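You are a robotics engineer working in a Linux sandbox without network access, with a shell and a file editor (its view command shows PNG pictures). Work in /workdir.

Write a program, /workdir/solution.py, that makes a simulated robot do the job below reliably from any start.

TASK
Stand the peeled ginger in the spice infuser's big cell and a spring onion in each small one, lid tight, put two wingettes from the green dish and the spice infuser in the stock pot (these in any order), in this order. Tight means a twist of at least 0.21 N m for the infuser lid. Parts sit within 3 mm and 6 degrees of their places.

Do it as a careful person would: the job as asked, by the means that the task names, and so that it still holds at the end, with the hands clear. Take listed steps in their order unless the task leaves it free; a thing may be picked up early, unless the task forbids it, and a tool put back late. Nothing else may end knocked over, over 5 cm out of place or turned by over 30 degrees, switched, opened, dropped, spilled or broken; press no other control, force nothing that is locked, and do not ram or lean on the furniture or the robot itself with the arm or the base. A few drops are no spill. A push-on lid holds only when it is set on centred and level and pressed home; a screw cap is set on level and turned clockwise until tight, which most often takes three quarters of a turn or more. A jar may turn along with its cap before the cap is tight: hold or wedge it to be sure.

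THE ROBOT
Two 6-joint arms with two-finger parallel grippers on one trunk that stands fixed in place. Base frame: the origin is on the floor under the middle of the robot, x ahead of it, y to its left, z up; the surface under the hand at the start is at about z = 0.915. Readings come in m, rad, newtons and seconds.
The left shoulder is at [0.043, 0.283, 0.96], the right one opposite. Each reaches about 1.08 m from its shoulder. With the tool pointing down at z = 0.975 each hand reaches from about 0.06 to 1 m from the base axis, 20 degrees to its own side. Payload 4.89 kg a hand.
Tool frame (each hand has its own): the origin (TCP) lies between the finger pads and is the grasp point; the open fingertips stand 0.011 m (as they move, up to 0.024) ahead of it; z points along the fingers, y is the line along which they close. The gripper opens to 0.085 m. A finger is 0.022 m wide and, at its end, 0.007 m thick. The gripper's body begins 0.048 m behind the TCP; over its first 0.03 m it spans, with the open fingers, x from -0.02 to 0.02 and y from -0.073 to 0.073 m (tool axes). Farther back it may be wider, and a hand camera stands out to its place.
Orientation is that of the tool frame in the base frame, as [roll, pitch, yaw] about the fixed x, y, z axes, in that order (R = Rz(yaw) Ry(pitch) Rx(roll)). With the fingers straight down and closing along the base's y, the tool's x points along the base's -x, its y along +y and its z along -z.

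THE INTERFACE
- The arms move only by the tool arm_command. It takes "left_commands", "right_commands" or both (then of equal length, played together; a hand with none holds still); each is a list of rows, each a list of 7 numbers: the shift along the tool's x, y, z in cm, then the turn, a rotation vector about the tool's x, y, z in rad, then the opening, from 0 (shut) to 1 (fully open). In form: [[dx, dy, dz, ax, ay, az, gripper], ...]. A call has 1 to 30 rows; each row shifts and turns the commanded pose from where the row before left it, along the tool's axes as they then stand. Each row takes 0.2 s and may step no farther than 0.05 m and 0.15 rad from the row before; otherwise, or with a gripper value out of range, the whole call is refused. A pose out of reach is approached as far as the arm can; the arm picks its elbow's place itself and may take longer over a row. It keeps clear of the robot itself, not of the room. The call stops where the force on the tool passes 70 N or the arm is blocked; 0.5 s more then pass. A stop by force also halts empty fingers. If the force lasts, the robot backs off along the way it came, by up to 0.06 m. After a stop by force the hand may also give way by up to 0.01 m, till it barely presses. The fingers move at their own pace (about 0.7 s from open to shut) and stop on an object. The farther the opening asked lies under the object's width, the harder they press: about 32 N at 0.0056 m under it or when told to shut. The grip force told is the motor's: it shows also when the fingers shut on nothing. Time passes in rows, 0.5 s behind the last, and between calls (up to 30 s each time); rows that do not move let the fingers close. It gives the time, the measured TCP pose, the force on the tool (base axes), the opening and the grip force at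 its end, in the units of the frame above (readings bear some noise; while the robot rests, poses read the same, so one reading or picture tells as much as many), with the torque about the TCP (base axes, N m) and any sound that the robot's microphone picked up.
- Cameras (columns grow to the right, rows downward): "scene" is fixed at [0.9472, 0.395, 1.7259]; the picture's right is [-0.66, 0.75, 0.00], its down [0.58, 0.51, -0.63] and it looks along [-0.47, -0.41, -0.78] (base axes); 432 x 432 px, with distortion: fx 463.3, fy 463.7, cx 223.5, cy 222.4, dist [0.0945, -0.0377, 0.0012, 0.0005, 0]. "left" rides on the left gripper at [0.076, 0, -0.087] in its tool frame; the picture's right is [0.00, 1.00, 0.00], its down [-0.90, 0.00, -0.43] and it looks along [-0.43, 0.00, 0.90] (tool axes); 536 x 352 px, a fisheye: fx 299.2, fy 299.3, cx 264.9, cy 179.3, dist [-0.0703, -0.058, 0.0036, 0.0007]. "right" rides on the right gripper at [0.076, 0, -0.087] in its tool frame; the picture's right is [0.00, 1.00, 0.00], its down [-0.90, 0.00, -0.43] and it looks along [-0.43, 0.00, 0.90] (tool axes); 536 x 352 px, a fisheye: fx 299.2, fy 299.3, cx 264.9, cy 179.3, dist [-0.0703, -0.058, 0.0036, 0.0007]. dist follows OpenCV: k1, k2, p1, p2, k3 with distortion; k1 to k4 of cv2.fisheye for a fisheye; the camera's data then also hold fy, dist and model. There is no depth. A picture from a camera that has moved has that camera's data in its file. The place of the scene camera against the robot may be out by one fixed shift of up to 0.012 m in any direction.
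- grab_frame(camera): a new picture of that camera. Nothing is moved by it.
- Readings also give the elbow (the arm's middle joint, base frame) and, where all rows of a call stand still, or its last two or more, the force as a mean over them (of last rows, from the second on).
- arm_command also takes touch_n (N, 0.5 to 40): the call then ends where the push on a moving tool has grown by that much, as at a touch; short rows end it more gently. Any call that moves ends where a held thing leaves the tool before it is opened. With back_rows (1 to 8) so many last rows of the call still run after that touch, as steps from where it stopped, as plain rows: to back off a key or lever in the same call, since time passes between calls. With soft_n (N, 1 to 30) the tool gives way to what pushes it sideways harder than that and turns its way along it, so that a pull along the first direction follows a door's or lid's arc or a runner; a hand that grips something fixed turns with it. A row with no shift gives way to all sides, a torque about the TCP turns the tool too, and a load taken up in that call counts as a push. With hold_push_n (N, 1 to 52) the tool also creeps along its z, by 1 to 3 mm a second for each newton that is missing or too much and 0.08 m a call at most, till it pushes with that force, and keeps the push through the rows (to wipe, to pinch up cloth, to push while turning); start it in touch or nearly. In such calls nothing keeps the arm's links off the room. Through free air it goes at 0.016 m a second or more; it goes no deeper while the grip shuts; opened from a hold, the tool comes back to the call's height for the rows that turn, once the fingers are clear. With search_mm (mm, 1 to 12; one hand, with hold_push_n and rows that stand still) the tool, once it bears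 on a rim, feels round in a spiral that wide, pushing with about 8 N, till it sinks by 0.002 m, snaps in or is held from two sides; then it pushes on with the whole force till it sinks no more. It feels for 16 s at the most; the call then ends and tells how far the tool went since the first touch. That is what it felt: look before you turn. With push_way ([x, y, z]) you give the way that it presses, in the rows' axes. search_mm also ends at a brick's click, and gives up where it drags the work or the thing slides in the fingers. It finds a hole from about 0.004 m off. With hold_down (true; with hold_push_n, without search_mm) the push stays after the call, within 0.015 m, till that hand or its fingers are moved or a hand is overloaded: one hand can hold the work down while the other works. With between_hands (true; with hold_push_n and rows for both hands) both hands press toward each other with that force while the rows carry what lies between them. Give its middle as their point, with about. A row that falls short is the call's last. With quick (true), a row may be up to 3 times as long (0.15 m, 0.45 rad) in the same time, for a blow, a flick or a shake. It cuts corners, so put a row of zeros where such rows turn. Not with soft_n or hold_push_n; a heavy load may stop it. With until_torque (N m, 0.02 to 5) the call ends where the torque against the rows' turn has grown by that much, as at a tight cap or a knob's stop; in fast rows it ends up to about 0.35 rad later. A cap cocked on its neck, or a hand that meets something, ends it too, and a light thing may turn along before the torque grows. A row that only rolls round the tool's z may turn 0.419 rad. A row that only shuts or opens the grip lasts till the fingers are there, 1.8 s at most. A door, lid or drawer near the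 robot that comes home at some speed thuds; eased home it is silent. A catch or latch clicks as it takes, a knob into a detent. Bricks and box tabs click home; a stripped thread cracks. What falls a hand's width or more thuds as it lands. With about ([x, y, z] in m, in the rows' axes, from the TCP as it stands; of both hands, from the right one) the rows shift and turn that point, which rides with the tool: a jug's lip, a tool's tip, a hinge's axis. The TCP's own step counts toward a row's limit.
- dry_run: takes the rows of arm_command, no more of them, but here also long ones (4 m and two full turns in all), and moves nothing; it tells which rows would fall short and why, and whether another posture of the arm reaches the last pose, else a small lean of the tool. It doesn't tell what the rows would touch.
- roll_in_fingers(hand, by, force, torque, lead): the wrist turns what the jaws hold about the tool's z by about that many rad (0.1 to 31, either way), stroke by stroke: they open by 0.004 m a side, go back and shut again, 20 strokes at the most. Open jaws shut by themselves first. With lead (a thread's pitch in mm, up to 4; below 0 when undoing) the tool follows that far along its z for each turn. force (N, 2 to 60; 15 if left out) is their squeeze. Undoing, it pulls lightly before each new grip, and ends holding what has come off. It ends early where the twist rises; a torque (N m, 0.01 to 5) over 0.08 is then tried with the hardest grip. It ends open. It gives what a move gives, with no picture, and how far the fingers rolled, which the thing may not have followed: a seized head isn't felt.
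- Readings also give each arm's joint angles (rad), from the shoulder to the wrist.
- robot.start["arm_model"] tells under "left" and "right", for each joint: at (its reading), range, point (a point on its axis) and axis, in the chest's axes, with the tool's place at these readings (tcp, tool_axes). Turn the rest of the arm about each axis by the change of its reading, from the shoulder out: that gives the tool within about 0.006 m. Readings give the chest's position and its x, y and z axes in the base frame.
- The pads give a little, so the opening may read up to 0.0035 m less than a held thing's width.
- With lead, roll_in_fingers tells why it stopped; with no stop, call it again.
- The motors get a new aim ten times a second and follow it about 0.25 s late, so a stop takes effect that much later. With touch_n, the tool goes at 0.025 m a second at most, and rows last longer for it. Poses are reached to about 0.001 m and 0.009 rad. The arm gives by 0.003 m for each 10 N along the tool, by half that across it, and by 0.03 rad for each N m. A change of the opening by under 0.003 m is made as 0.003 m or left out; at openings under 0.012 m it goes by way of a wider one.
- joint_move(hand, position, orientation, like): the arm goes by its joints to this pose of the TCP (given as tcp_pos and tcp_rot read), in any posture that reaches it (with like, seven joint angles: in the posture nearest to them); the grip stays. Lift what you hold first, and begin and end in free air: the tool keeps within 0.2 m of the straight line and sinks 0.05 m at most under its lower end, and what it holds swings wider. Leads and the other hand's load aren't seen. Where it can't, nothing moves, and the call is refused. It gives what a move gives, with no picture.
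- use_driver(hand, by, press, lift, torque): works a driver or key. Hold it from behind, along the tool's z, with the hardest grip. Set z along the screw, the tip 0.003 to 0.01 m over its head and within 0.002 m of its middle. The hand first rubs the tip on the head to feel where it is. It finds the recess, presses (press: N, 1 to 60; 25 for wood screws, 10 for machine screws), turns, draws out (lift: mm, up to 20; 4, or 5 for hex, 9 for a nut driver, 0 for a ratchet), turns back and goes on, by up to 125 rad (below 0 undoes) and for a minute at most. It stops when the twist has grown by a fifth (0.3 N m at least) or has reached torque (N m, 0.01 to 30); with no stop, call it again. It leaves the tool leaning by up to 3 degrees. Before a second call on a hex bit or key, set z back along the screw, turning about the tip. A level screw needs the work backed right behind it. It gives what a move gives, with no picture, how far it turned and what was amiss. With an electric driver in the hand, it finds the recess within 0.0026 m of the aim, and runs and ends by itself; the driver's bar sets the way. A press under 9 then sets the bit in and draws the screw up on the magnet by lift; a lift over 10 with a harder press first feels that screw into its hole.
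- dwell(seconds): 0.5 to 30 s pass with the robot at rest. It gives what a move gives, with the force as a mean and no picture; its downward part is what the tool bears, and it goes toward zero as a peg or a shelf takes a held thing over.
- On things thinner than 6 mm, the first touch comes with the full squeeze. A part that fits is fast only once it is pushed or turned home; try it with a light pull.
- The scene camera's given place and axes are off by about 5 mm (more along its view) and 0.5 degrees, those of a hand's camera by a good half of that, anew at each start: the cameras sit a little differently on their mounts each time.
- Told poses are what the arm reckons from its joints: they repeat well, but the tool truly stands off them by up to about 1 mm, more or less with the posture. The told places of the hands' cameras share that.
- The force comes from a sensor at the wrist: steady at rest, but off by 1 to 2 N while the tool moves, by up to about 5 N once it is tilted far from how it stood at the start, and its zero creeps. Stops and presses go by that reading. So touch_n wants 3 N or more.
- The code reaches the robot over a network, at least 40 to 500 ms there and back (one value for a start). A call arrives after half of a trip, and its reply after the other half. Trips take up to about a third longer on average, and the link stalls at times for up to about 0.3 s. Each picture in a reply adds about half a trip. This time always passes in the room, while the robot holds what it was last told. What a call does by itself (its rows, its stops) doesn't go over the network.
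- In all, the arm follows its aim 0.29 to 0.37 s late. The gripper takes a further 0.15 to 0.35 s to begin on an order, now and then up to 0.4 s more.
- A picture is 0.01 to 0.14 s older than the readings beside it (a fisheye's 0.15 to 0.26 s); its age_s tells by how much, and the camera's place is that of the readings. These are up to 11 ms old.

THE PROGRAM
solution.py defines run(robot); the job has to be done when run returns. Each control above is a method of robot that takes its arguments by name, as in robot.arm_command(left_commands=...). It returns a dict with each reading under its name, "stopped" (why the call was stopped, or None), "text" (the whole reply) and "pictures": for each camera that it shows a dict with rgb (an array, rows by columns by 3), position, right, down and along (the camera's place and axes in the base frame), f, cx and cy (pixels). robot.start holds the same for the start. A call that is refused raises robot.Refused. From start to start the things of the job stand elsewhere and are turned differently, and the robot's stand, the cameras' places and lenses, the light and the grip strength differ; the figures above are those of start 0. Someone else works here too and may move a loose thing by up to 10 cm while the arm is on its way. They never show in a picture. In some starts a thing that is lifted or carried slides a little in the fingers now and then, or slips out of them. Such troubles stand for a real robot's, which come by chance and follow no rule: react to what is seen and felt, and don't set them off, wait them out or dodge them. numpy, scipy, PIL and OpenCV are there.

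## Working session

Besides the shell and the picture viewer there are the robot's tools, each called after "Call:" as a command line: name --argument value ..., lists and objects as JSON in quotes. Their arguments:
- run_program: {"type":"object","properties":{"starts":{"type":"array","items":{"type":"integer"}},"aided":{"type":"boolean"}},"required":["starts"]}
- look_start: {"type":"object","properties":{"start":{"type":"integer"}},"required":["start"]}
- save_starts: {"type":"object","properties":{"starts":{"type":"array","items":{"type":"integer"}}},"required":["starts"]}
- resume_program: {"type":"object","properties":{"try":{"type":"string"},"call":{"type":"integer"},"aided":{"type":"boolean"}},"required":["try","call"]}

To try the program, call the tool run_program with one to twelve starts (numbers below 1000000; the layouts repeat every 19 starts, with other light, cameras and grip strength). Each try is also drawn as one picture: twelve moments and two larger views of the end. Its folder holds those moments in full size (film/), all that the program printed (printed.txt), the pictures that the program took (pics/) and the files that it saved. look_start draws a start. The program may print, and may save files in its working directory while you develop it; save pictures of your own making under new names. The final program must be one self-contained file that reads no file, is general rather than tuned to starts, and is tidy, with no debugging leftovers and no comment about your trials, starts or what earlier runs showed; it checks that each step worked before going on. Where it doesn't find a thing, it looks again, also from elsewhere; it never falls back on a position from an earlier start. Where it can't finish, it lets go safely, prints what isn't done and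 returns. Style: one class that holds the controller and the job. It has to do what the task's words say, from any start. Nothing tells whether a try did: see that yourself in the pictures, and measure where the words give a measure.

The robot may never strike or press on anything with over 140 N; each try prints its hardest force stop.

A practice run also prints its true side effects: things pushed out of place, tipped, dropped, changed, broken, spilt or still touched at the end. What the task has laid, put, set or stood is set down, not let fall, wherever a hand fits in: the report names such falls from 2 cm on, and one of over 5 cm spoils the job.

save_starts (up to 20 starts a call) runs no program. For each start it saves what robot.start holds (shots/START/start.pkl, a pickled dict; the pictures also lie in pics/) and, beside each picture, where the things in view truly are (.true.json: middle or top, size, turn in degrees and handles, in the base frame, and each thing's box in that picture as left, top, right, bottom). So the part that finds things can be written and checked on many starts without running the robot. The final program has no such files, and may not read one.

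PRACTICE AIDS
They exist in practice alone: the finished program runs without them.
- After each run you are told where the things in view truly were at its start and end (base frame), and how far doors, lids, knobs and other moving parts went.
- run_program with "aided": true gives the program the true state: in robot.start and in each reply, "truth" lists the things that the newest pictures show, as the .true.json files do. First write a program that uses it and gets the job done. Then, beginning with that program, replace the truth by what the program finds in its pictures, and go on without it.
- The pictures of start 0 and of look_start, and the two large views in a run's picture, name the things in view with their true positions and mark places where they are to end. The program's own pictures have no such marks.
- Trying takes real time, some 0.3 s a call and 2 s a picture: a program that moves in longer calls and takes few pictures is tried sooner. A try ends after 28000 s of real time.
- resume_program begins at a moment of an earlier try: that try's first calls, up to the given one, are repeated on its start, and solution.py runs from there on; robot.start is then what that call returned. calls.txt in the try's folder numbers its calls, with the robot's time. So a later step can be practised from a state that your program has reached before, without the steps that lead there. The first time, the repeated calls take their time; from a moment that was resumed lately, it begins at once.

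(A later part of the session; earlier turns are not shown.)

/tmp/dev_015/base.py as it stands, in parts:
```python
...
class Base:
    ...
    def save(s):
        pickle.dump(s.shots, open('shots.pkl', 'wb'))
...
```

Call:
run_program --starts '[237,240,241,242,243,244,245,246,247,248,249,250]'

```text
start 237: the program ran to its end; ended at 750 s after 279 calls; force stops 0; side effects: none; picture: runs/040_start237/film.png
truly, at the start (base frame, m): spice infuser middle [0.621, 0.072, 0.945], turned -108.0 degrees; peeled ginger piece middle [0.8, 0.155, 0.947], turned 0.0 degrees; spring onion piece middle [0.722, 0.157, 0.947], turned -90.0 degrees; spring onion piece middle [0.722, 0.107, 0.947], turned -90.0 degrees; spring onion piece middle [0.786, 0.103, 0.947], turned -90.0 degrees; infuser lid middle [0.714, 0.24, 0.937], turned -155.0 degrees; wingette middle [0.942, 0.218, 0.931], turned -86.0 degrees; wingette middle [0.878, 0.218, 0.931], turned -94.0 degrees
truly, at the end (base frame, m): infuser lid middle [0.922, -0.153, 0.985], turned 102.0 degrees; wingette middle [0.86, -0.215, 0.952], turned 96.0 degrees
truly, parts that move: left rear knob turns from 180 (shut) to 0 (open) degrees: 180 at the start, 180 to 180 on the way, 180 at the end; left front knob turns from 180 (shut) to 0 (open) degrees: 180 at the start, 180 to 180 on the way, 180 at the end
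Trouble: stopped in row 12 (left hand): the held thing left the tool; the commanded pose is now the measured one.
The lid bears a twist of 0.38 N m.
Done.

start 240: the program ran to its end; ended at 593 s after 236 calls; force stops 0; side effects: none; picture: runs/040_start240/film.png
truly, at the start (base frame, m): spice infuser middle [0.63, 0.045, 0.945], turned 166.0 degrees; peeled ginger piece middle [0.8, 0.155, 0.947], turned 0.0 degrees; spring onion piece middle [0.722, 0.157, 0.947], turned -90.0 degrees; spring onion piece middle [0.722, 0.107, 0.947], turned -90.0 degrees; spring onion piece middle [0.786, 0.103, 0.947], turned -90.0 degrees; infuser lid middle [0.76, 0.228, 0.937], turned -90.0 degrees; wingette middle [0.948, 0.213, 0.931], turned -87.0 degrees; wingette middle [0.884, 0.214, 0.931], turned -95.0 degrees; small white board middle [0.76, 0.175, 0.919], turned -90.0 degrees; trivet middle [0.82, 0.39, 0.924], turned -90.0 degrees
truly, at the end (base frame, m): wingette middle [0.865, -0.2, 0.951], turned 87.0 degrees
truly, parts that move: left rear knob turns from 180 (shut) to 0 (open) degrees: 180 at the start, 180 to 180 on the way, 180 at the end; left front knob turns from 180 (shut) to 0 (open) degrees: 180 at the start, 180 to 180 on the way, 180 at the end
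The lid bears a twist of 0.36 N m.
Done.

start 241: the program ran to its end; ended at 598 s after 252 calls; force stops 0; side effects: none; picture: runs/040_start241/film.png
truly, at the start (base frame, m): spice infuser middle [0.835, -0.042, 0.945], turned 12.0 degrees; peeled ginger piece middle [0.734, 0.104, 0.947], turned -2.0 degrees; spring onion piece middle [0.657, 0.108, 0.947], turned -92.0 degrees; spring onion piece middle [0.655, 0.059, 0.947], turned -92.0 degrees; spring onion piece middle [0.719, 0.052, 0.947], turned -92.0 degrees; infuser lid middle [0.666, 0.199, 0.937], turned 99.0 degrees; wingette middle [0.823, 0.164, 0.931], turned -95.0 degrees; wingette middle [0.887, 0.163, 0.931], turned -87.0 degrees; small white board middle [0.695, 0.125, 0.919], turned -92.0 degrees; trivet middle [0.77, 0.34, 0.924], turned -90.0 degrees; chicken wing middle [0.783, -0.304, 0.94]; stock pot middle [0.83, -0.267, 1.003], turned -90.0 degrees; green dish middle [0.855, 0.163, 0.921], turned -91.0 degrees
truly, at the end (base frame, m): wingette middle [0.817, -0.263, 0.951], turned 84.0 degrees
truly, parts that move: left rear knob turns from 180 (shut) to 0 (open) degrees: 180 at the start, 180 to 180 on the way, 180 at the end; left front knob turns from 180 (shut) to 0 (open) degrees: 180 at the start, 180 to 180 on the way, 180 at the end
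The lid bears a twist of 0.35 N m.
Done.

start 242: the program ran to its end; ended at 618 s after 242 calls; force stops 0; side effects: none; picture: runs/040_start242/film.png
truly, at the start (base frame, m): spice infuser middle [0.784, 0.013, 0.945], turned 163.0 degrees; peeled ginger piece middle [0.676, 0.099, 0.947], turned 7.0 degrees; spring onion piece middle [0.599, 0.092, 0.947], turned -83.0 degrees; spring onion piece middle [0.605, 0.042, 0.947], turned -83.0 degrees; spring onion piece middle [0.669, 0.046, 0.947], turned -83.0 degrees; infuser lid middle [0.623, 0.196, 0.937], turned -84.0 degrees; wingette middle [0.794, 0.165, 0.931], turned -93.0 degrees; wingette middle [0.858, 0.166, 0.931], turned -85.0 degrees; small white board middle [0.634, 0.114, 0.919], turned -83.0 degrees; trivet middle [0.72, 0.34, 0.924], turned -90.0 degrees; green dish middle [0.826, 0.166, 0.921], turned -89.0 degrees; salt canister lid middle [0.889, 0.027, 1.06], turned -28.0 degrees; chicken wing middle [0.733, -0.304, 0.94]; stock pot middle [0.78, -0.267, 1.003], turned -90.0 degrees
truly, at the end (base frame, m): infuser lid middle [0.707, -0.251, 0.985], turned 152.0 degrees; wingette middle [0.789, -0.255, 0.951], turned -163.0 degrees; top left drawers drawer middle [0.548, 0.465, 0.784], slid to 0.0 (shut 0.0, open 0.475); top pantry drawers pan drawer middle [0.547, -0.48, 0.782], slid to 0.0 (shut 0.0, open 0.475); trivet middle [0.72, 0.34, 0.924], turned -90.0 degrees; chicken wing middle [0.735, -0.308, 0.94]
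truly, parts that move: top pantry drawers pan drawer slides from 0 (shut) to 475 (open) mm: 0 at the start, 0 to 0 on the way, 0 at the end; top left drawers drawer slides from 0 (shut) to 475 (open) mm: 0 at the start, 0 to 0 on the way, 0 at the end; left front knob turns from 180 (shut) to 0 (open) degrees: 180 at the start, 180 to 180 on the way, 180 at the end; left rear knob turns from 180 (shut) to 0 (open) degrees: 180 at the start, 180 to 180 on the way, 180 at the end
The lid bears a twist of 0.36 N m.
Done.

start 243: the program ran to its end; ended at 566 s after 247 calls; force stops 0; side effects: none; picture: runs/040_start243/film.png
truly, at the start (base frame, m): spice infuser middle [0.526, 0.03, 0.945], turned -27.0 degrees; peeled ginger piece middle [0.6, 0.155, 0.947], turned 0.0 degrees; spring onion piece middle [0.522, 0.157, 0.947], turned -90.0 degrees; spring onion piece middle [0.522, 0.107, 0.947], turned -90.0 degrees; spring onion piece middle [0.586, 0.103, 0.947], turned -90.0 degrees; infuser lid middle [0.501, 0.243, 0.936], turned 72.0 degrees; wingette middle [0.678, 0.218, 0.931], turned -94.0 degrees; stock pot top [0.68, -0.217, 0.92], turned -90.0 degrees; wingette middle [0.742, 0.218, 0.931], turned -86.0 degrees; stock pot middle [0.68, -0.217, 1.003], turned -90.0 degrees; chicken wing middle [0.633, -0.254, 0.94]; chicken wing middle [0.739, -0.211, 0.936]; small white board middle [0.56, 0.175, 0.919], turned -90.0 degrees; salt canister lid middle [0.789, 0.077, 1.06], turned -28.0 degrees; chicken wing middle [0.636, -0.478, 0.938]; red salt canister middle [0.789, 0.077, 0.989], turned -28.0 degrees
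truly, at the end (base frame, m): infuser lid middle [0.607, -0.2, 0.985], turned -51.0 degrees; wingette middle [0.696, -0.209, 0.952], turned -149.0 degrees; trivet middle [0.62, 0.39, 0.924], turned -90.0 degrees; chicken wing middle [0.578, -0.582, 0.937]; chicken wing middle [0.636, -0.478, 0.938]; foam meat tray middle [0.623, -0.531, 0.938], turned -97.0 degrees; soaked meat pad middle [0.622, -0.533, 0.922], its own corners [[0.566, -0.391, 0.921], [0.529, -0.647, 0.921], [0.669, -0.67, 0.928], [0.708, -0.418, 0.925]], 100% lying open; chicken wing middle [0.633, -0.257, 0.94]; small white board middle [0.56, 0.175, 0.919], turned -90.0 degrees; top pantry drawers pan drawer middle [0.447, -0.43, 0.782], slid to 0.0 (shut 0.0, open 0.475); chicken wing middle [0.692, -0.494, 0.943]; stock pot middle [0.68, -0.217, 1.003], turned -90.0 degrees; chicken wing middle [0.655, -0.587, 0.938]; pot holder middle [0.623, 0.618, 0.918], its own corners [[0.534, 0.711, 0.919], [0.529, 0.534, 0.918], [0.706, 0.527, 0.919], [0.712, 0.704, 0.918]], 100% lying open
truly, parts that move: left rear knob turns from 180 (shut) to 0 (open) degrees: 180 at the start, 180 to 180 on the way, 180 at the end; top pantry drawers pan drawer slides from 0 (shut) to 475 (open) mm: 0 at the start, 0 to 0 on the way, 0 at the end
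The lid bears a twist of 0.37 N m.
Done.

start 244: the program ran to its end; ended at 646 s after 250 calls; force stops 0; side effects: none; picture: runs/040_start244/film.png
truly, at the start (base frame, m): spice infuser middle [0.608, 0.064, 0.945], turned 111.0 degrees; peeled ginger piece middle [0.8, 0.105, 0.947], turned 0.0 degrees; spring onion piece middle [0.722, 0.107, 0.947], turned -90.0 degrees; spring onion piece middle [0.722, 0.057, 0.947], turned -90.0 degrees; spring onion piece middle [0.786, 0.053, 0.947], turned -90.0 degrees; infuser lid middle [0.76, 0.178, 0.937], turned -90.0 degrees; wingette middle [0.942, 0.168, 0.931], turned -86.0 degrees; stock pot top [0.88, -0.267, 0.92], turned -90.0 degrees; wingette middle [0.878, 0.168, 0.931], turned -94.0 degrees; chicken wing middle [0.833, -0.304, 0.94]; stock pot middle [0.88, -0.267, 1.003], turned -90.0 degrees
truly, at the end (base frame, m): infuser lid middle [0.934, -0.209, 0.985], turned -173.0 degrees; wingette middle [0.859, -0.249, 0.948], turned 17.0 degrees
truly, parts that move: left rear knob turns from 180 (shut) to 0 (open) degrees: 180 at the start, 180 to 180 on the way, 180 at the end; left front knob turns from 180 (shut) to 0 (open) degrees: 180 at the start, 180 to 180 on the way, 180 at the end
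The lid bears a twist of 0.36 N m.
Done.

start 245: the program ran to its end; ended at 563 s after 241 calls; force stops 0; side effects: none; picture: runs/040_start245/film.png
truly, at the start (base frame, m): spice infuser middle [0.682, 0.032, 0.945], turned -18.0 degrees; peeled ginger piece middle [0.684, 0.197, 0.947], turned -4.0 degrees; spring onion piece middle [0.606, 0.204, 0.947], turned -94.0 degrees; spring onion piece middle [0.603, 0.154, 0.947], turned -94.0 degrees; spring onion piece middle [0.667, 0.146, 0.947], turned -94.0 degrees; infuser lid middle [0.609, 0.279, 0.937], turned -15.0 degrees; wingette middle [0.842, 0.268, 0.931], turned -86.0 degrees; wingette middle [0.778, 0.268, 0.931], turned -94.0 degrees; small white board middle [0.646, 0.219, 0.919], turned -94.0 degrees; trivet middle [0.72, 0.44, 0.924], turned -90.0 degrees; green dish middle [0.81, 0.268, 0.921], turned -90.0 degrees
truly, at the end (base frame, m): infuser lid middle [0.706, -0.151, 0.985], turned -121.0 degrees; wingette middle [0.795, -0.155, 0.949], turned 126.0 degrees; chicken wing middle [0.678, -0.532, 0.937]; small white board middle [0.646, 0.22, 0.919], turned -94.0 degrees; top pantry drawers pan drawer middle [0.547, -0.38, 0.782], slid to 0.0 (shut 0.0, open 0.475); trivet middle [0.72, 0.44, 0.924], turned -90.0 degrees; foam meat tray middle [0.723, -0.481, 0.938], turned -97.0 degrees; chicken wing middle [0.736, -0.428, 0.938]; soaked meat pad middle [0.722, -0.483, 0.922], its own corners [[0.666, -0.341, 0.921], [0.629, -0.597, 0.921], [0.769, -0.62, 0.928], [0.808, -0.368, 0.925]], 100% lying open
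truly, parts that move: top pantry drawers pan drawer slides from 0 (shut) to 475 (open) mm: 0 at the start, 0 to 0 on the way, 0 at the end; left rear knob turns from 180 (shut) to 0 (open) degrees: 180 at the start, 180 to 180 on the way, 180 at the end; left front knob turns from 180 (shut) to 0 (open) degrees: 180 at the start, 180 to 180 on the way, 180 at the end
The lid bears a twist of 0.40 N m.
Done.

start 246: the program ran to its end; ended at 584 s after 241 calls; force stops 0; side effects: none; picture: runs/040_start246/film.png
truly, at the start (base frame, m): spice infuser middle [0.596, 0.068, 0.945], turned 152.0 degrees; peeled ginger piece middle [0.7, 0.205, 0.947], turned 0.0 degrees; spring onion piece middle [0.622, 0.207, 0.947], turned -90.0 degrees; spring onion piece middle [0.622, 0.157, 0.947], turned -90.0 degrees; spring onion piece middle [0.686, 0.153, 0.947], turned -90.0 degrees; infuser lid middle [0.66, 0.278, 0.937], turned -90.0 degrees; wingette middle [0.796, 0.266, 0.931], turned -91.0 degrees; wingette middle [0.86, 0.269, 0.931], turned -83.0 degrees; small white board middle [0.66, 0.225, 0.919], turned -90.0 degrees; trivet middle [0.72, 0.44, 0.924], turned -90.0 degrees
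truly, at the end (base frame, m): infuser lid middle [0.706, -0.15, 0.985], turned 163.0 degrees; wingette middle [0.796, -0.149, 0.947], turned 158.0 degrees; chicken wing middle [0.678, -0.532, 0.937]; top pantry drawers pan drawer middle [0.547, -0.38, 0.782], slid to 0.0 (shut 0.0, open 0.475); small white board middle [0.66, 0.225, 0.919], turned -90.0 degrees; trivet middle [0.72, 0.44, 0.924], turned -90.0 degrees; foam meat tray middle [0.723, -0.481, 0.938], turned -97.0 degrees; chicken wing middle [0.736, -0.428, 0.938]; soaked meat pad middle [0.722, -0.483, 0.922], its own corners [[0.666, -0.341, 0.921], [0.629, -0.597, 0.921], [0.769, -0.62, 0.928], [0.808, -0.368, 0.925]], 100% lying open
truly, parts that move: top pantry drawers pan drawer slides from 0 (shut) to 475 (open) mm: 0 at the start, 0 to 0 on the way, 0 at the end; left rear knob turns from 180 (shut) to 0 (open) degrees: 180 at the start, 180 to 180 on the way, 180 at the end
The lid bears a twist of 0.38 N m.
Done.

start 247: the program ran to its end; ended at 629 s after 234 calls; force stops 0; side effects: none; picture: runs/040_start247/film.png
truly, at the start (base frame, m): spice infuser middle [0.407, 0.123, 0.945], turned -98.0 degrees; peeled ginger piece middle [0.6, 0.155, 0.947], turned 0.0 degrees; spring onion piece middle [0.522, 0.157, 0.947], turned -90.0 degrees; spring onion piece middle [0.522, 0.107, 0.947], turned -90.0 degrees; spring onion piece middle [0.586, 0.103, 0.947], turned -90.0 degrees; infuser lid middle [0.56, 0.228, 0.937], turned -90.0 degrees; wingette middle [0.742, 0.218, 0.931], turned -86.0 degrees; stock pot top [0.68, -0.217, 0.92], turned -90.0 degrees; wingette middle [0.678, 0.218, 0.931], turned -94.0 degrees; small white board middle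 [0.56, 0.175, 0.919], turned -90.0 degrees; trivet middle [0.62, 0.39, 0.924], turned -90.0 degrees; green dish middle [0.71, 0.218, 0.921], turned -90.0 degrees; salt canister lid middle [0.789, 0.077, 1.06], turned -28.0 degrees; red salt canister middle [0.789, 0.077, 0.989], turned -28.0 degrees; stock pot middle [0.68, -0.217, 1.003], turned -90.0 degrees; chicken wing middle [0.633, -0.254, 0.94]
truly, at the end (base frame, m): infuser lid middle [0.73, -0.153, 0.985], turned 128.0 degrees; stock pot top [0.68, -0.217, 0.92], turned -90.0 degrees; wingette middle [0.666, -0.235, 0.95], turned 97.0 degrees; trivet middle [0.62, 0.39, 0.924], turned -90.0 degrees; chicken wing middle [0.578, -0.582, 0.937]; chicken wing middle [0.636, -0.478, 0.938]; foam meat tray middle [0.623, -0.531, 0.938], turned -97.0 degrees; soaked meat pad middle [0.622, -0.533, 0.922], its own corners [[0.566, -0.391, 0.921], [0.529, -0.647, 0.921], [0.669, -0.67, 0.928], [0.708, -0.418, 0.925]], 100% lying open; small white board middle [0.56, 0.175, 0.919], turned -90.0 degrees; top pantry drawers pan drawer middle [0.447, -0.43, 0.782], slid to 0.0 (shut 0.0, open 0.475); chicken wing middle [0.692, -0.494, 0.943]; stock pot middle [0.68, -0.217, 1.003], turned -90.0 degrees; chicken wing middle [0.655, -0.586, 0.938]; pot holder middle [0.623, 0.618, 0.918], its own corners [[0.534, 0.711, 0.919], [0.529, 0.534, 0.918], [0.706, 0.527, 0.919], [0.712, 0.704, 0.918]], 100% lying open
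truly, parts that move: left rear knob turns from 180 (shut) to 0 (open) degrees: 180 at the start, 180 to 180 on the way, 180 at the end; left front knob turns from 180 (shut) to 0 (open) degrees: 180 at the start, 180 to 180 on the way, 180 at the end; top pantry drawers pan drawer slides from 0 (shut) to 475 (open) mm: 0 at the start, 0 to 0 on the way, 0 at the end
The lid bears a twist of 0.38 N m.
Done.

start 248: the program ran to its end; ended at 647 s after 263 calls; force stops 0; side effects: none; picture: runs/040_start248/film.png
truly, at the start (base frame, m): spice infuser middle [0.64, -0.098, 0.945], turned 24.0 degrees; peeled ginger piece middle [0.623, 0.054, 0.947], turned -6.0 degrees; spring onion piece middle [0.545, 0.064, 0.947], turned -96.0 degrees; spring onion piece middle [0.54, 0.015, 0.947], turned -96.0 degrees; spring onion piece middle [0.603, 0.004, 0.947], turned -96.0 degrees; infuser lid middle [0.559, 0.148, 0.937], turned -11.0 degrees; wingette middle [0.724, 0.115, 0.931], turned -94.0 degrees; wingette middle [0.788, 0.116, 0.931], turned -86.0 degrees; stock pot middle [0.73, -0.317, 1.003], turned -90.0 degrees; chicken wing middle [0.683, -0.354, 0.94]; chicken wing middle [0.789, -0.311, 0.936]; small white board middle [0.585, 0.078, 0.919], turned -96.0 degrees; chicken wing middle [0.686, -0.578, 0.938]; trivet middle [0.67, 0.29, 0.924], turned -90.0 degrees; chicken wing middle [0.742, -0.594, 0.943]; foam meat tray middle [0.673, -0.631, 0.938], turned -97.0 degrees
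truly, at the end (base frame, m): wingette middle [0.717, -0.31, 0.95], turned 12.0 degrees; top left drawers drawer middle [0.498, 0.415, 0.784], slid to 0.0 (shut 0.0, open 0.475); trivet middle [0.67, 0.29, 0.924], turned -90.0 degrees; pot holder middle [0.673, 0.518, 0.918], its own corners [[0.584, 0.611, 0.919], [0.579, 0.434, 0.918], [0.756, 0.427, 0.919], [0.762, 0.604, 0.918]], 100% lying open; stock pot middle [0.73, -0.317, 1.003], turned -90.0 degrees; top pantry drawers pan drawer middle [0.497, -0.53, 0.782], slid to 0.0 (shut 0.0, open 0.475); chicken wing middle [0.686, -0.578, 0.938]; chicken wing middle [0.628, -0.682, 0.937]
truly, parts that move: left front knob turns from 180 (shut) to 0 (open) degrees: 180 at the start, 180 to 180 on the way, 180 at the end; left rear knob turns from 180 (shut) to 0 (open) degrees: 180 at the start, 180 to 180 on the way, 180 at the end; top pantry drawers pan drawer slides from 0 (shut) to 475 (open) mm: 0 at the start, 0 to 0 on the way, 0 at the end; top left drawers drawer slides from 0 (shut) to 475 (open) mm: 0 at the start, 0 to 0 on the way, 0 at the end
Trouble: the fingers did not get a hold.
The lid bears a twist of 0.36 N m.
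Done.

start 249: the program ran to its end; ended at 539 s after 236 calls; force stops 0; side effects: none; picture: runs/040_start249/film.png
truly, at the start (base frame, m): spice infuser middle [0.668, 0.026, 0.945], turned 166.0 degrees; peeled ginger piece middle [0.593, 0.089, 0.947], turned -1.0 degrees; spring onion piece middle [0.515, 0.093, 0.947], turned -91.0 degrees; spring onion piece middle [0.514, 0.043, 0.947], turned -91.0 degrees; spring onion piece middle [0.578, 0.038, 0.947], turned -91.0 degrees; infuser lid middle [0.539, 0.146, 0.937], turned 91.0 degrees; wingette middle [0.678, 0.168, 0.931], turned -94.0 degrees; stock pot top [0.68, -0.267, 0.92], turned -90.0 degrees; wingette middle [0.742, 0.168, 0.931], turned -86.0 degrees; small white board middle [0.553, 0.11, 0.919], turned -91.0 degrees; trivet middle [0.62, 0.34, 0.924], turned -90.0 degrees; stock pot middle [0.68, -0.267, 1.003], turned -90.0 degrees; green dish middle [0.71, 0.168, 0.921], turned -90.0 degrees; salt canister lid middle [0.789, 0.027, 1.06], turned -28.0 degrees; chicken wing middle [0.633, -0.304, 0.94]; red salt canister middle [0.789, 0.027, 0.989], turned -28.0 degrees
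truly, at the end (base frame, m): infuser lid middle [0.731, -0.21, 0.985], turned -35.0 degrees; stock pot top [0.68, -0.267, 0.92], turned -90.0 degrees; wingette middle [0.686, -0.267, 0.954], turned 11.0 degrees; trivet middle [0.62, 0.34, 0.924], turned -90.0 degrees; chicken wing middle [0.636, -0.528, 0.938]; chicken wing middle [0.578, -0.632, 0.937]; stock pot middle [0.68, -0.267, 1.003], turned -90.0 degrees; foam meat tray middle [0.623, -0.581, 0.938], turned -97.0 degrees; pot holder middle [0.623, 0.568, 0.918], its own corners [[0.534, 0.661, 0.919], [0.529, 0.484, 0.918], [0.706, 0.477, 0.919], [0.712, 0.654, 0.918]], 100% lying open; top pantry drawers pan drawer middle [0.447, -0.48, 0.782], slid to 0.0 (shut 0.0, open 0.475); soaked meat pad middle [0.622, -0.583, 0.922], its own corners [[0.566, -0.441, 0.921], [0.529, -0.697, 0.921], [0.669, -0.72, 0.928], [0.708, -0.468, 0.925]], 100% lying open; chicken wing middle [0.692, -0.544, 0.943]; small white board middle [0.553, 0.11, 0.919], turned -91.0 degrees; chicken wing middle [0.655, -0.637, 0.938]
truly, parts that move: timer start button slides from 0 (shut) to 4 (open) mm: -0 at the start, -0 to -0 on the way, -0 at the end; left rear knob turns from 180 (shut) to 0 (open) degrees: 180 at the start, 180 to 180 on the way, 180 at the end; left front knob turns from 180 (shut) to 0 (open) degrees: 180 at the start, 180 to 180 on the way, 180 at the end; top pantry drawers pan drawer slides from 0 (shut) to 475 (open) mm: 0 at the start, 0 to 0 on the way, 0 at the end
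The lid bears a twist of 0.35 N m.
Done.

start 250: the program ran to its end; ended at 645 s after 237 calls; force stops 0; side effects: none; picture: runs/040_start250/film.png
truly, at the start (base frame, m): spice infuser middle [0.683, 0.103, 0.945], turned 92.0 degrees; peeled ginger piece middle [0.571, 0.193, 0.947], turned -4.0 degrees; spring onion piece middle [0.494, 0.2, 0.947], turned -94.0 degrees; spring onion piece middle [0.49, 0.15, 0.947], turned -94.0 degrees; spring onion piece middle [0.554, 0.142, 0.947], turned -94.0 degrees; infuser lid middle [0.536, 0.268, 0.937], turned -94.0 degrees; wingette middle [0.665, 0.262, 0.931], turned -95.0 degrees; wingette middle [0.729, 0.261, 0.931], turned -87.0 degrees; stock pot middle [0.68, -0.167, 1.003], turned -90.0 degrees; chicken wing middle [0.633, -0.204, 0.94]; small white board middle [0.533, 0.216, 0.919], turned -94.0 degrees; trivet middle [0.62, 0.44, 0.924], turned -90.0 degrees; chicken wing middle [0.739, -0.161, 0.936]; green dish middle [0.697, 0.261, 0.921], turned -91.0 degrees; salt canister lid middle [0.789, 0.127, 1.06], turned -28.0 degrees
truly, at the end (base frame, m): infuser lid middle [0.608, -0.15, 0.985], turned 137.0 degrees; wingette middle [0.695, -0.147, 0.95], turned 177.0 degrees; chicken wing middle [0.578, -0.532, 0.937]; small white board middle [0.533, 0.216, 0.919], turned -94.0 degrees; trivet middle [0.62, 0.44, 0.924], turned -90.0 degrees; chicken wing middle [0.636, -0.428, 0.938]; foam meat tray middle [0.623, -0.481, 0.938], turned -97.0 degrees; soaked meat pad middle [0.622, -0.483, 0.922], its own corners [[0.566, -0.341, 0.921], [0.529, -0.597, 0.921], [0.669, -0.62, 0.928], [0.708, -0.368, 0.925]], 100% lying open; top pantry drawers pan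 drawer middle [0.447, -0.38, 0.782], slid to 0.0 (shut 0.0, open 0.475); chicken wing middle [0.655, -0.537, 0.938]; chicken wing middle [0.692, -0.444, 0.943]; chicken wing middle [0.634, -0.207, 0.94]; stock pot middle [0.68, -0.167, 1.003], turned -90.0 degrees; green dish middle [0.697, 0.261, 0.921], turned -91.0 degrees; pot holder middle [0.623, 0.668, 0.918], its own corners [[0.534, 0.761, 0.919], [0.529, 0.584, 0.918], [0.706, 0.577, 0.919], [0.712, 0.754, 0.918]], 100% lying open
truly, parts that move: left rear knob turns from 180 (shut) to 0 (open) degrees: 180 at the start, 180 to 180 on the way, 180 at the end; top pantry drawers pan drawer slides from 0 (shut) to 475 (open) mm: 0 at the start, 0 to 0 on the way, 0 at the end
The lid bears a twist of 0.36 N m.
Done.
```

```bash
cd /workdir && python3 dev/verify.py 040; grep -v '^  \|^#' runs/029_start135/log.txt | tail -30 | cut -c1-220
```

```text
040_start237 207_left.png [0.9, 0.3, 1.7, 0.6] ginger turn -1
040_start240 154_left.png [0.3, 0.4, 0.5, 0.5] ginger turn -2
040_start241 173_left.png [0.7, 0.6, 1.6, 0.5] ginger turn -1
040_start242 142_left.png [2.1, 1.6, 2.2, 2.1] ginger turn 3
040_start243 171_left.png [1.6, 0.6, 0.6, 1.1] ginger turn -1
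040_start244 169_left.png [0.5, 0.9, 0.5, 0.4] ginger turn 3
040_start245 165_left.png [1.1, 0.2, 0.7, 0.2] ginger turn -1
040_start246 163_left.png [1.2, 0.6, 0.1, 0.6] ginger turn -2
040_start247 154_left.png [1.8, 0.2, 0.4, 0.3] ginger turn -2
040_start248 187_left.png [1.0, 0.4, 1.2, 0.6] ginger turn 3
040_start249 153_left.png [1.0, 0.5, 0.4, 1.0] ginger turn 0
040_start250 163_left.png [2.1, 0.1, 1.0, 0.4] ginger turn -1
[193 414s]      left ['move', 'lower'] 14 {'touch_n': 3} off [-0.1 -0.2  6. ] z 0.95 F [-0.4, 0.0, 1.3] Mz 0.02 w 0.0317 7.8  row 13 (left hand): the force on the tool changed by as much as 
[194 416s]      left ['move', 'set_fingers'] 1 {} off [-0.1 -0.2 -0.1] z 0.9499 F [-0.6, 0.1, 0.7] Mz 0.02 w 0.048 0.1 
[196 421s]   choose plan_grasp right (array([0.534, 0.072, 0.949]), (0.7853981633974483, array([0., 0.])), 'cost', 0.11, 'gap', 0.0918) 0.0s
[199 426s]   spot wingette (array([0.533, 0.071]), 'yaw', 42, 'tilt', 0.0, {'score': 0.46}, 'err [0. 1.] true z 0.934 yaw -135.0 tilt 0')
[199 426s]   choose plan_grasp right (array([0.533, 0.071, 0.949]), (0.7330382858376184, array([0., 0.])), 'cost', 0.01, 'gap', 0.0917) 0.0s
[200 432s]      right ['move', 'lower'] 21 {'touch_n': 4} off [ 1.7 -0.3 -0.7] z 0.9483 F [0.3, 0.4, -0.1] Mz 0.03 w 0.0504 0.0 
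[201 433s]      right ['move', 'set_fingers'] 1 {} off [ 1.4 -0.1 -0.1] z 0.9487 F [0.3, 0.4, 0.7] Mz 0.02 w 0.032 8.3 
[201 433s]   choose put_in_pot right (array([ 0.6898, -0.268 ,  0.951 ]), (-0.3490658503988658, array([-0.18, -0.  ])), 'cost', 4.43, 'gap', 0.0122) 0.0s
[205 452s]      right ['move', 'lower_into_pot'] 27 {'touch_n': 6} off [ 0.4 -1.2 -1.1] z 1.0099 F [0.9, -0.3, -0.3] Mz 0.02 w 0.032 8.6 
[206 458s]      right ['move', 'lower'] 34 {'touch_n': 4} off [-0.6 -0.6 10.4] z 0.9564 F [0.9, -0.4, 1.8] Mz 0.02 w 0.032 8.3  row 30 (right hand): the force on the tool changed by as much as
[207 460s]      right ['move', 'set_fingers'] 1 {} off [-1.  -1.   0.2] z 0.9566 F [0.6, 1.6, -0.2] Mz 0.01 w 0.044 0.0 
[212 470s]   choose plan_grasp left (array([0.741, 0.168, 0.946]), (-1.5009831567151235, array([0., 0.])), 'cost', 0.19, 'gap', 0.0839) 0.0s
[215 475s]   spot wingette (array([0.741, 0.167]), 'yaw', -86, 'tilt', 0.0, {'score': 0.8664}, 'err [-1. -1.] true z 0.931 yaw -86.0 tilt 0')
[215 475s]   choose plan_grasp left (array([0.741, 0.167, 0.946]), (-1.5009831567151235, array([0., 0.])), 'cost', 0.0, 'gap', 0.083) 0.0s
[216 480s]      left ['move', 'lower'] 20 {'touch_n': 4} off [-0.3 -1.6  1. ] z 0.947 F [-0.1, 0.7, 1.1] Mz 0.02 w 0.0509 0.1 
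[217 482s]      left ['move', 'set_fingers'] 1 {} off [-0.2 -1.2  1. ] z 0.9472 F [-0.3, 0.8, 1.6] Mz 0.01 w 0.0328 8.8 
[217 482s]   choose set_down left (array([0.534 , 0.072 , 0.9502]), (-2.356194490192345, array([0., 0.])), 'cost', 2.06, 'gap', 0.1703) 0.0s
[219 489s]      left ['move', 'lower'] 16 {'touch_n': 3} off [-0.3 -0.6  6. ] z 0.9502 F [-0.2, 0.3, 1.2] Mz 0.02 w 0.0328 9.3  row 15 (left hand): the force on the tool changed by as much as 
[220 490s]      left ['move', 'set_fingers'] 1 {} off [-0.2 -0.5  0. ] z 0.9502 F [-0.1, 0.2, 0.8] Mz 0.01 w 0.0488 0.0 
[222 497s]   choose plan_grasp right (array([0.534, 0.072, 0.949]), (0.7853981633974483, array([0., 0.])), 'cost', 0.11, 'gap', 0.0921) 0.0s
[225 502s]   spot wingette (array([0.533, 0.076]), 'yaw', 42, 'tilt', 0.0, {'score': 0.4875}, 'err [-2.  3.] true z 0.934 yaw -136.0 tilt 0')
[225 502s]   choose plan_grasp right (array([0.533, 0.076, 0.949]), (0.7330382858376184, array([0., 0.])), 'cost', 0.01, 'gap', 0.0943) 0.0s
[226 507s]      right ['move', 'lower'] 20 {'touch_n': 4} off [ 0.  -0.3  0. ] z 0.949 F [0.1, 0.1, 0.3] Mz 0.02 w 0.0504 0.1 
[227 509s]      right ['move', 'set_fingers'] 1 {} off [-0.1 -0.2  0.4] z 0.9494 F [0.3, 0.3, 1.0] Mz 0.03 w 0.0328 10.4 
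[227 509s]   choose put_in_pot right (array([ 0.6978, -0.2609,  0.9493]), (-0.34906585039886584, array([0.  , 0.18])), 'cost', 5.93, 'gap', 0.0196) 0.0s
[231 527s]      right ['move', 'lower_into_pot'] 27 {'touch_n': 6} off [-0.8  0.3  0.7] z 1.01 F [0.2, -0.4, 0.0] Mz 0.02 w 0.0317 8.0 
[232 533s]      right ['move', 'lower'] 35 {'touch_n': 4} off [-0.2  1.2 21.9] z 0.9662 F [0.4, -0.1, 0.6] Mz 0.04 w 0.0317 7.9  row 26 (right hand): the force on the tool changed by as much as
[233 534s]      right ['move', 'set_fingers'] 1 {} off [-0.1  0.9  0.1] z 0.9663 F [0.5, 0.0, 0.4] Mz 0.04 w 0.044 0.0 
[234 538s] STEP free_hands
Done.
```

View /tmp/s.png

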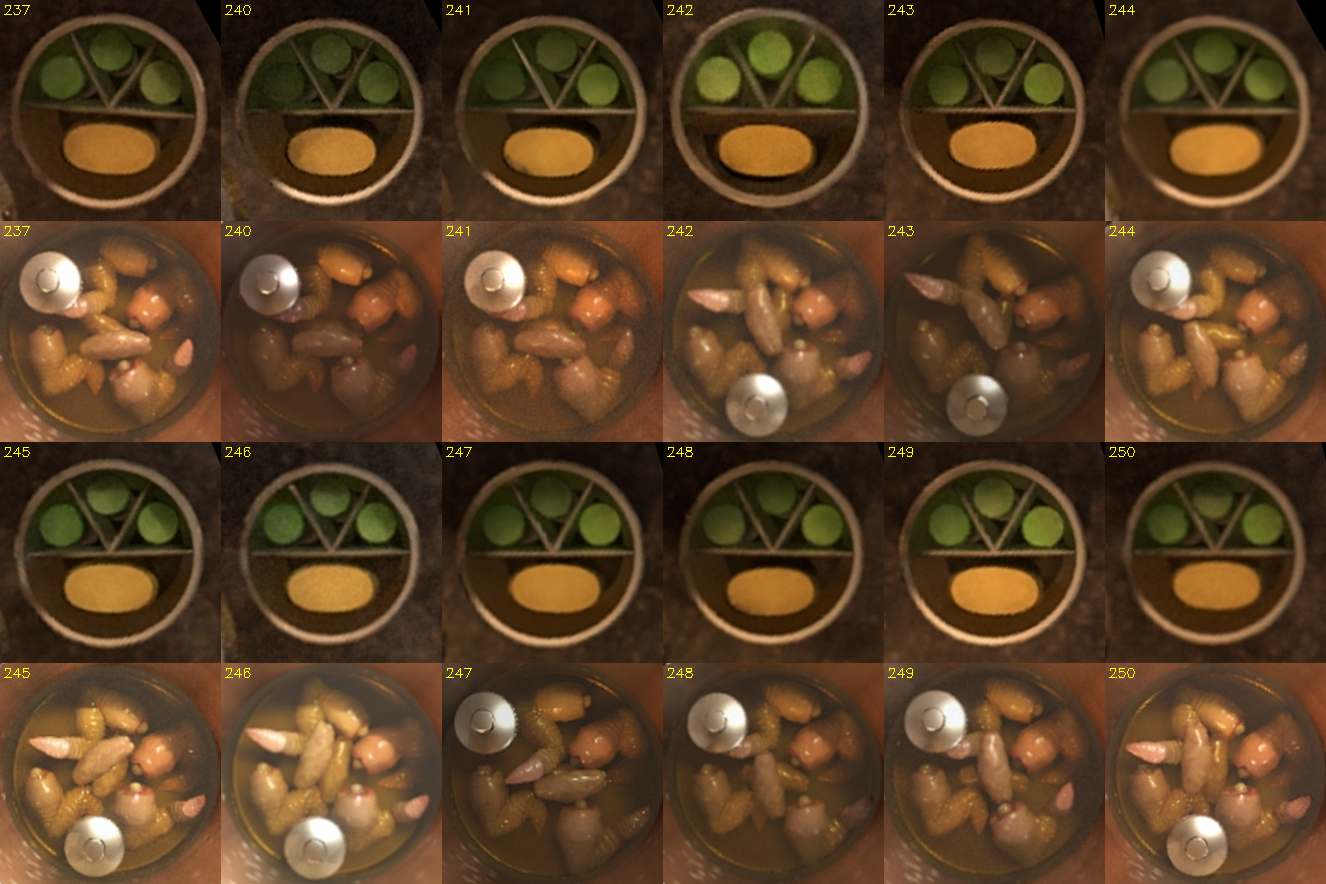

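```bash
cd /workdir && ls runs/040_start248 runs/040_start248/film | head -40; sed -n 1,400p runs/040_start248/calls.txt | cut -c1-170 | sed -n 60,200p
```

```text
runs/040_start248:
calls.txt
film
film.png
pics
printed.txt
solution.py

runs/040_start248/film:
00_0s.png
01_26s.png
02_52s.png
03_91s.png
04_117s.png
05_150s.png
06_187s.png
07_241s.png
08_300s.png
09_422s.png
10_529s.png
11_647s.png
60 124.4 s dwell
61 124.6 s grab_frame
62 132.0 s arm_command
63 134.1 s arm_command
64 135.8 s arm_command
65 137.1 s arm_command
66 140.8 s arm_command
67 142.0 s dwell
68 142.2 s grab_frame
69 146.1 s arm_command
70 147.3 s dwell
71 147.5 s grab_frame
72 149.9 s arm_command
73 151.1 s dwell
74 151.3 s grab_frame
75 158.4 s arm_command
76 160.8 s arm_command
77 166.5 s arm_command
78 167.7 s dwell
79 167.9 s grab_frame
80 175.4 s arm_command
81 176.7 s arm_command
82 178.2 s arm_command
83 179.5 s arm_command
84 182.4 s arm_command
85 183.6 s dwell
86 183.8 s grab_frame
87 187.0 s arm_command
88 188.2 s dwell
89 188.4 s grab_frame
90 194.2 s arm_command
91 195.9 s arm_command
92 199.1 s arm_command
93 200.3 s dwell
94 200.6 s grab_frame
95 208.0 s arm_command
96 209.3 s arm_command
97 210.8 s arm_command
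98 212.1 s arm_command
99 214.3 s arm_command
100 215.5 s dwell
101 215.7 s grab_frame
102 219.1 s arm_command
103 220.3 s dwell
104 220.5 s grab_frame
105 226.1 s arm_command
106 228.5 s arm_command
107 232.6 s arm_command
108 233.8 s dwell
109 234.0 s grab_frame
110 241.4 s arm_command
111 242.7 s arm_command
112 244.2 s arm_command
113 245.5 s arm_command
114 248.4 s arm_command
115 249.6 s dwell
116 249.8 s grab_frame
117 252.7 s arm_command
118 256.4 s arm_command
119 259.2 s arm_command
120 265.1 s arm_command
121 266.4 s arm_command
122 270.0 s arm_command
123 271.3 s dwell
124 271.5 s grab_frame
125 273.3 s arm_command
126 274.5 s dwell
127 274.7 s grab_frame
128 277.9 s arm_command
129 279.1 s dwell
130 279.3 s grab_frame
131 284.6 s arm_command
132 287.0 s arm_command
133 288.1 s arm_command
134 289.6 s arm_command
135 292.1 s arm_command
136 295.2 s arm_command
137 298.9 s arm_command
138 300.1 s dwell
139 300.3 s grab_frame
140 303.6 s arm_command
141 304.9 s dwell
142 305.1 s grab_frame
143 307.9 s arm_command
144 309.1 s dwell
145 309.3 s grab_frame
146 311.9 s arm_command
147 313.1 s dwell
148 313.3 s grab_frame
149 318.4 s arm_command
150 320.6 s arm_command
151 325.7 s arm_command
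152 326.9 s dwell
153 327.1 s grab_frame
154 334.0 s arm_command
155 339.1 s arm_command
156 340.2 s arm_command
157 341.9 s arm_command
158 346.4 s arm_command
159 347.9 s arm_command
160 352.4 s arm_command
161 353.5 s arm_command
162 355.0 s arm_command
163 356.7 s arm_command
164 359.4 s arm_command
165 360.7 s dwell
166 360.9 s grab_frame
167 363.5 s arm_command
168 366.6 s arm_command
169 369.9 s arm_command
170 375.5 s arm_command
171 377.9 s arm_command
172 380.2 s arm_command
173 381.4 s dwell
174 381.6 s grab_frame
175 387.4 s arm_command
176 389.9 s arm_command
177 393.6 s arm_command
178 395.3 s arm_command
179 396.8 s arm_command
180 398.9 s arm_command
181 400.6 s arm_command
182 403.7 s arm_command
183 406.4 s arm_command
184 409.8 s arm_command
185 412.9 s arm_command
186 414.1 s dwell
187 414.3 s grab_frame
188 421.9 s arm_command
189 423.1 s dwell
190 423.4 s grab_frame
191 428.8 s arm_command
192 431.2 s arm_command
193 438.4 s arm_command
194 440.1 s arm_command
195 441.3 s dwell
196 441.5 s grab_frame
197 448.1 s arm_command
198 455.0 s arm_command
199 456.8 s arm_command
200 458.3 s arm_command
```

View /workdir/runs/040_start248/film.png

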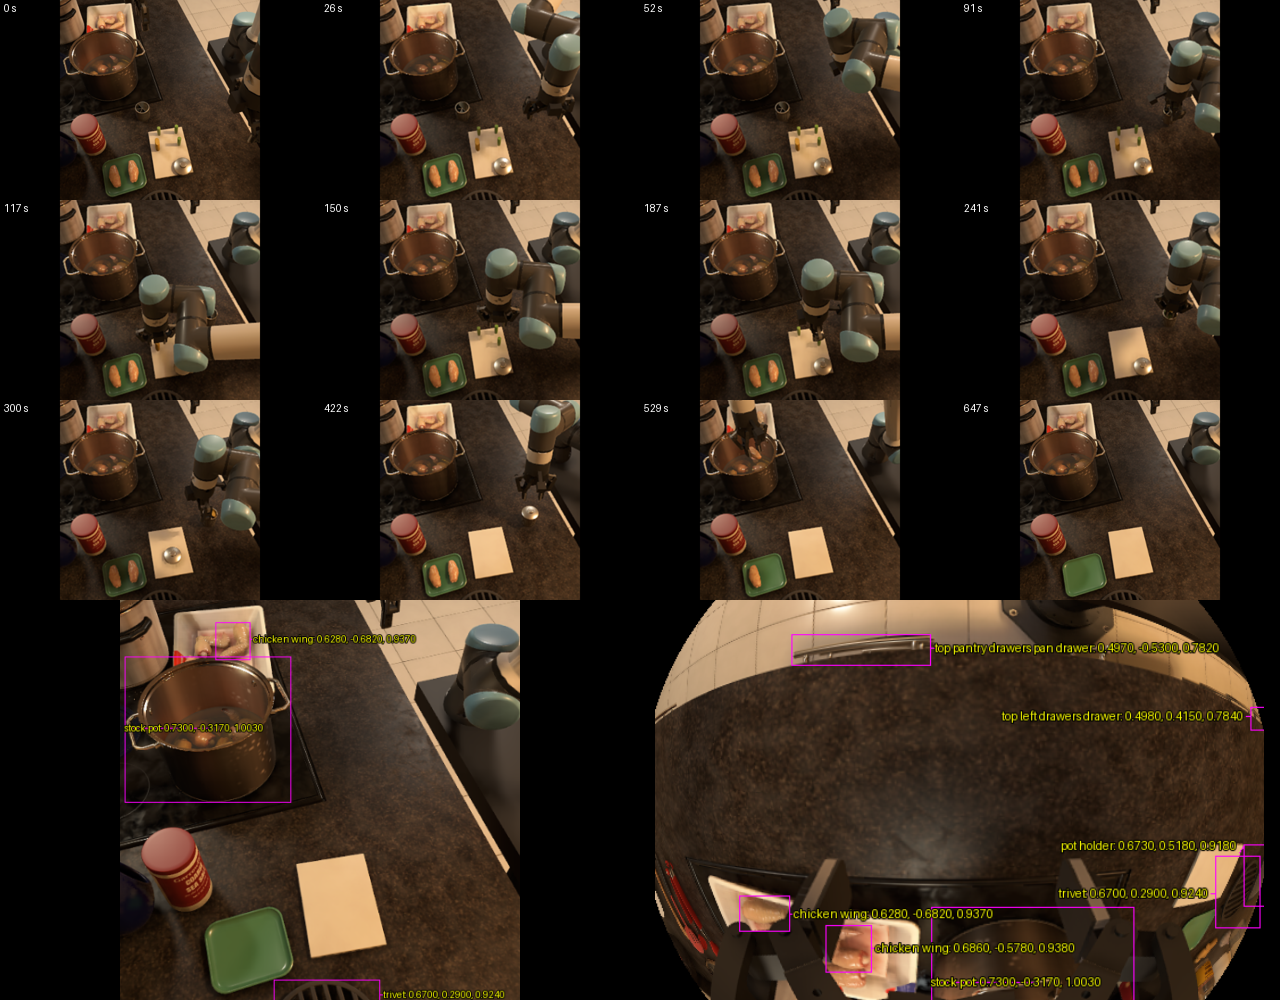

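```bash
cd /workdir && cat > dev/ends.py <<'E'
import sys,glob
from PIL import Image,ImageDraw
ds=sorted(glob.glob('runs/%s*'%sys.argv[1]))
S=Image.new('RGB',(4*330,3*330))
for k,d in enumerate(ds):
    im=Image.open(sorted(glob.glob(d+'/film/*'))[-1]).convert('RGB').resize((330,330))
    ImageDraw.Draw(im).text((250,310),d.split('start')[1],fill=(255,255,0))
    S.paste(im,(k%4*330,k//4*330))
S.save('/tmp/e.png')
E
python3 dev/ends.py 040
```

```text
(no output)
```

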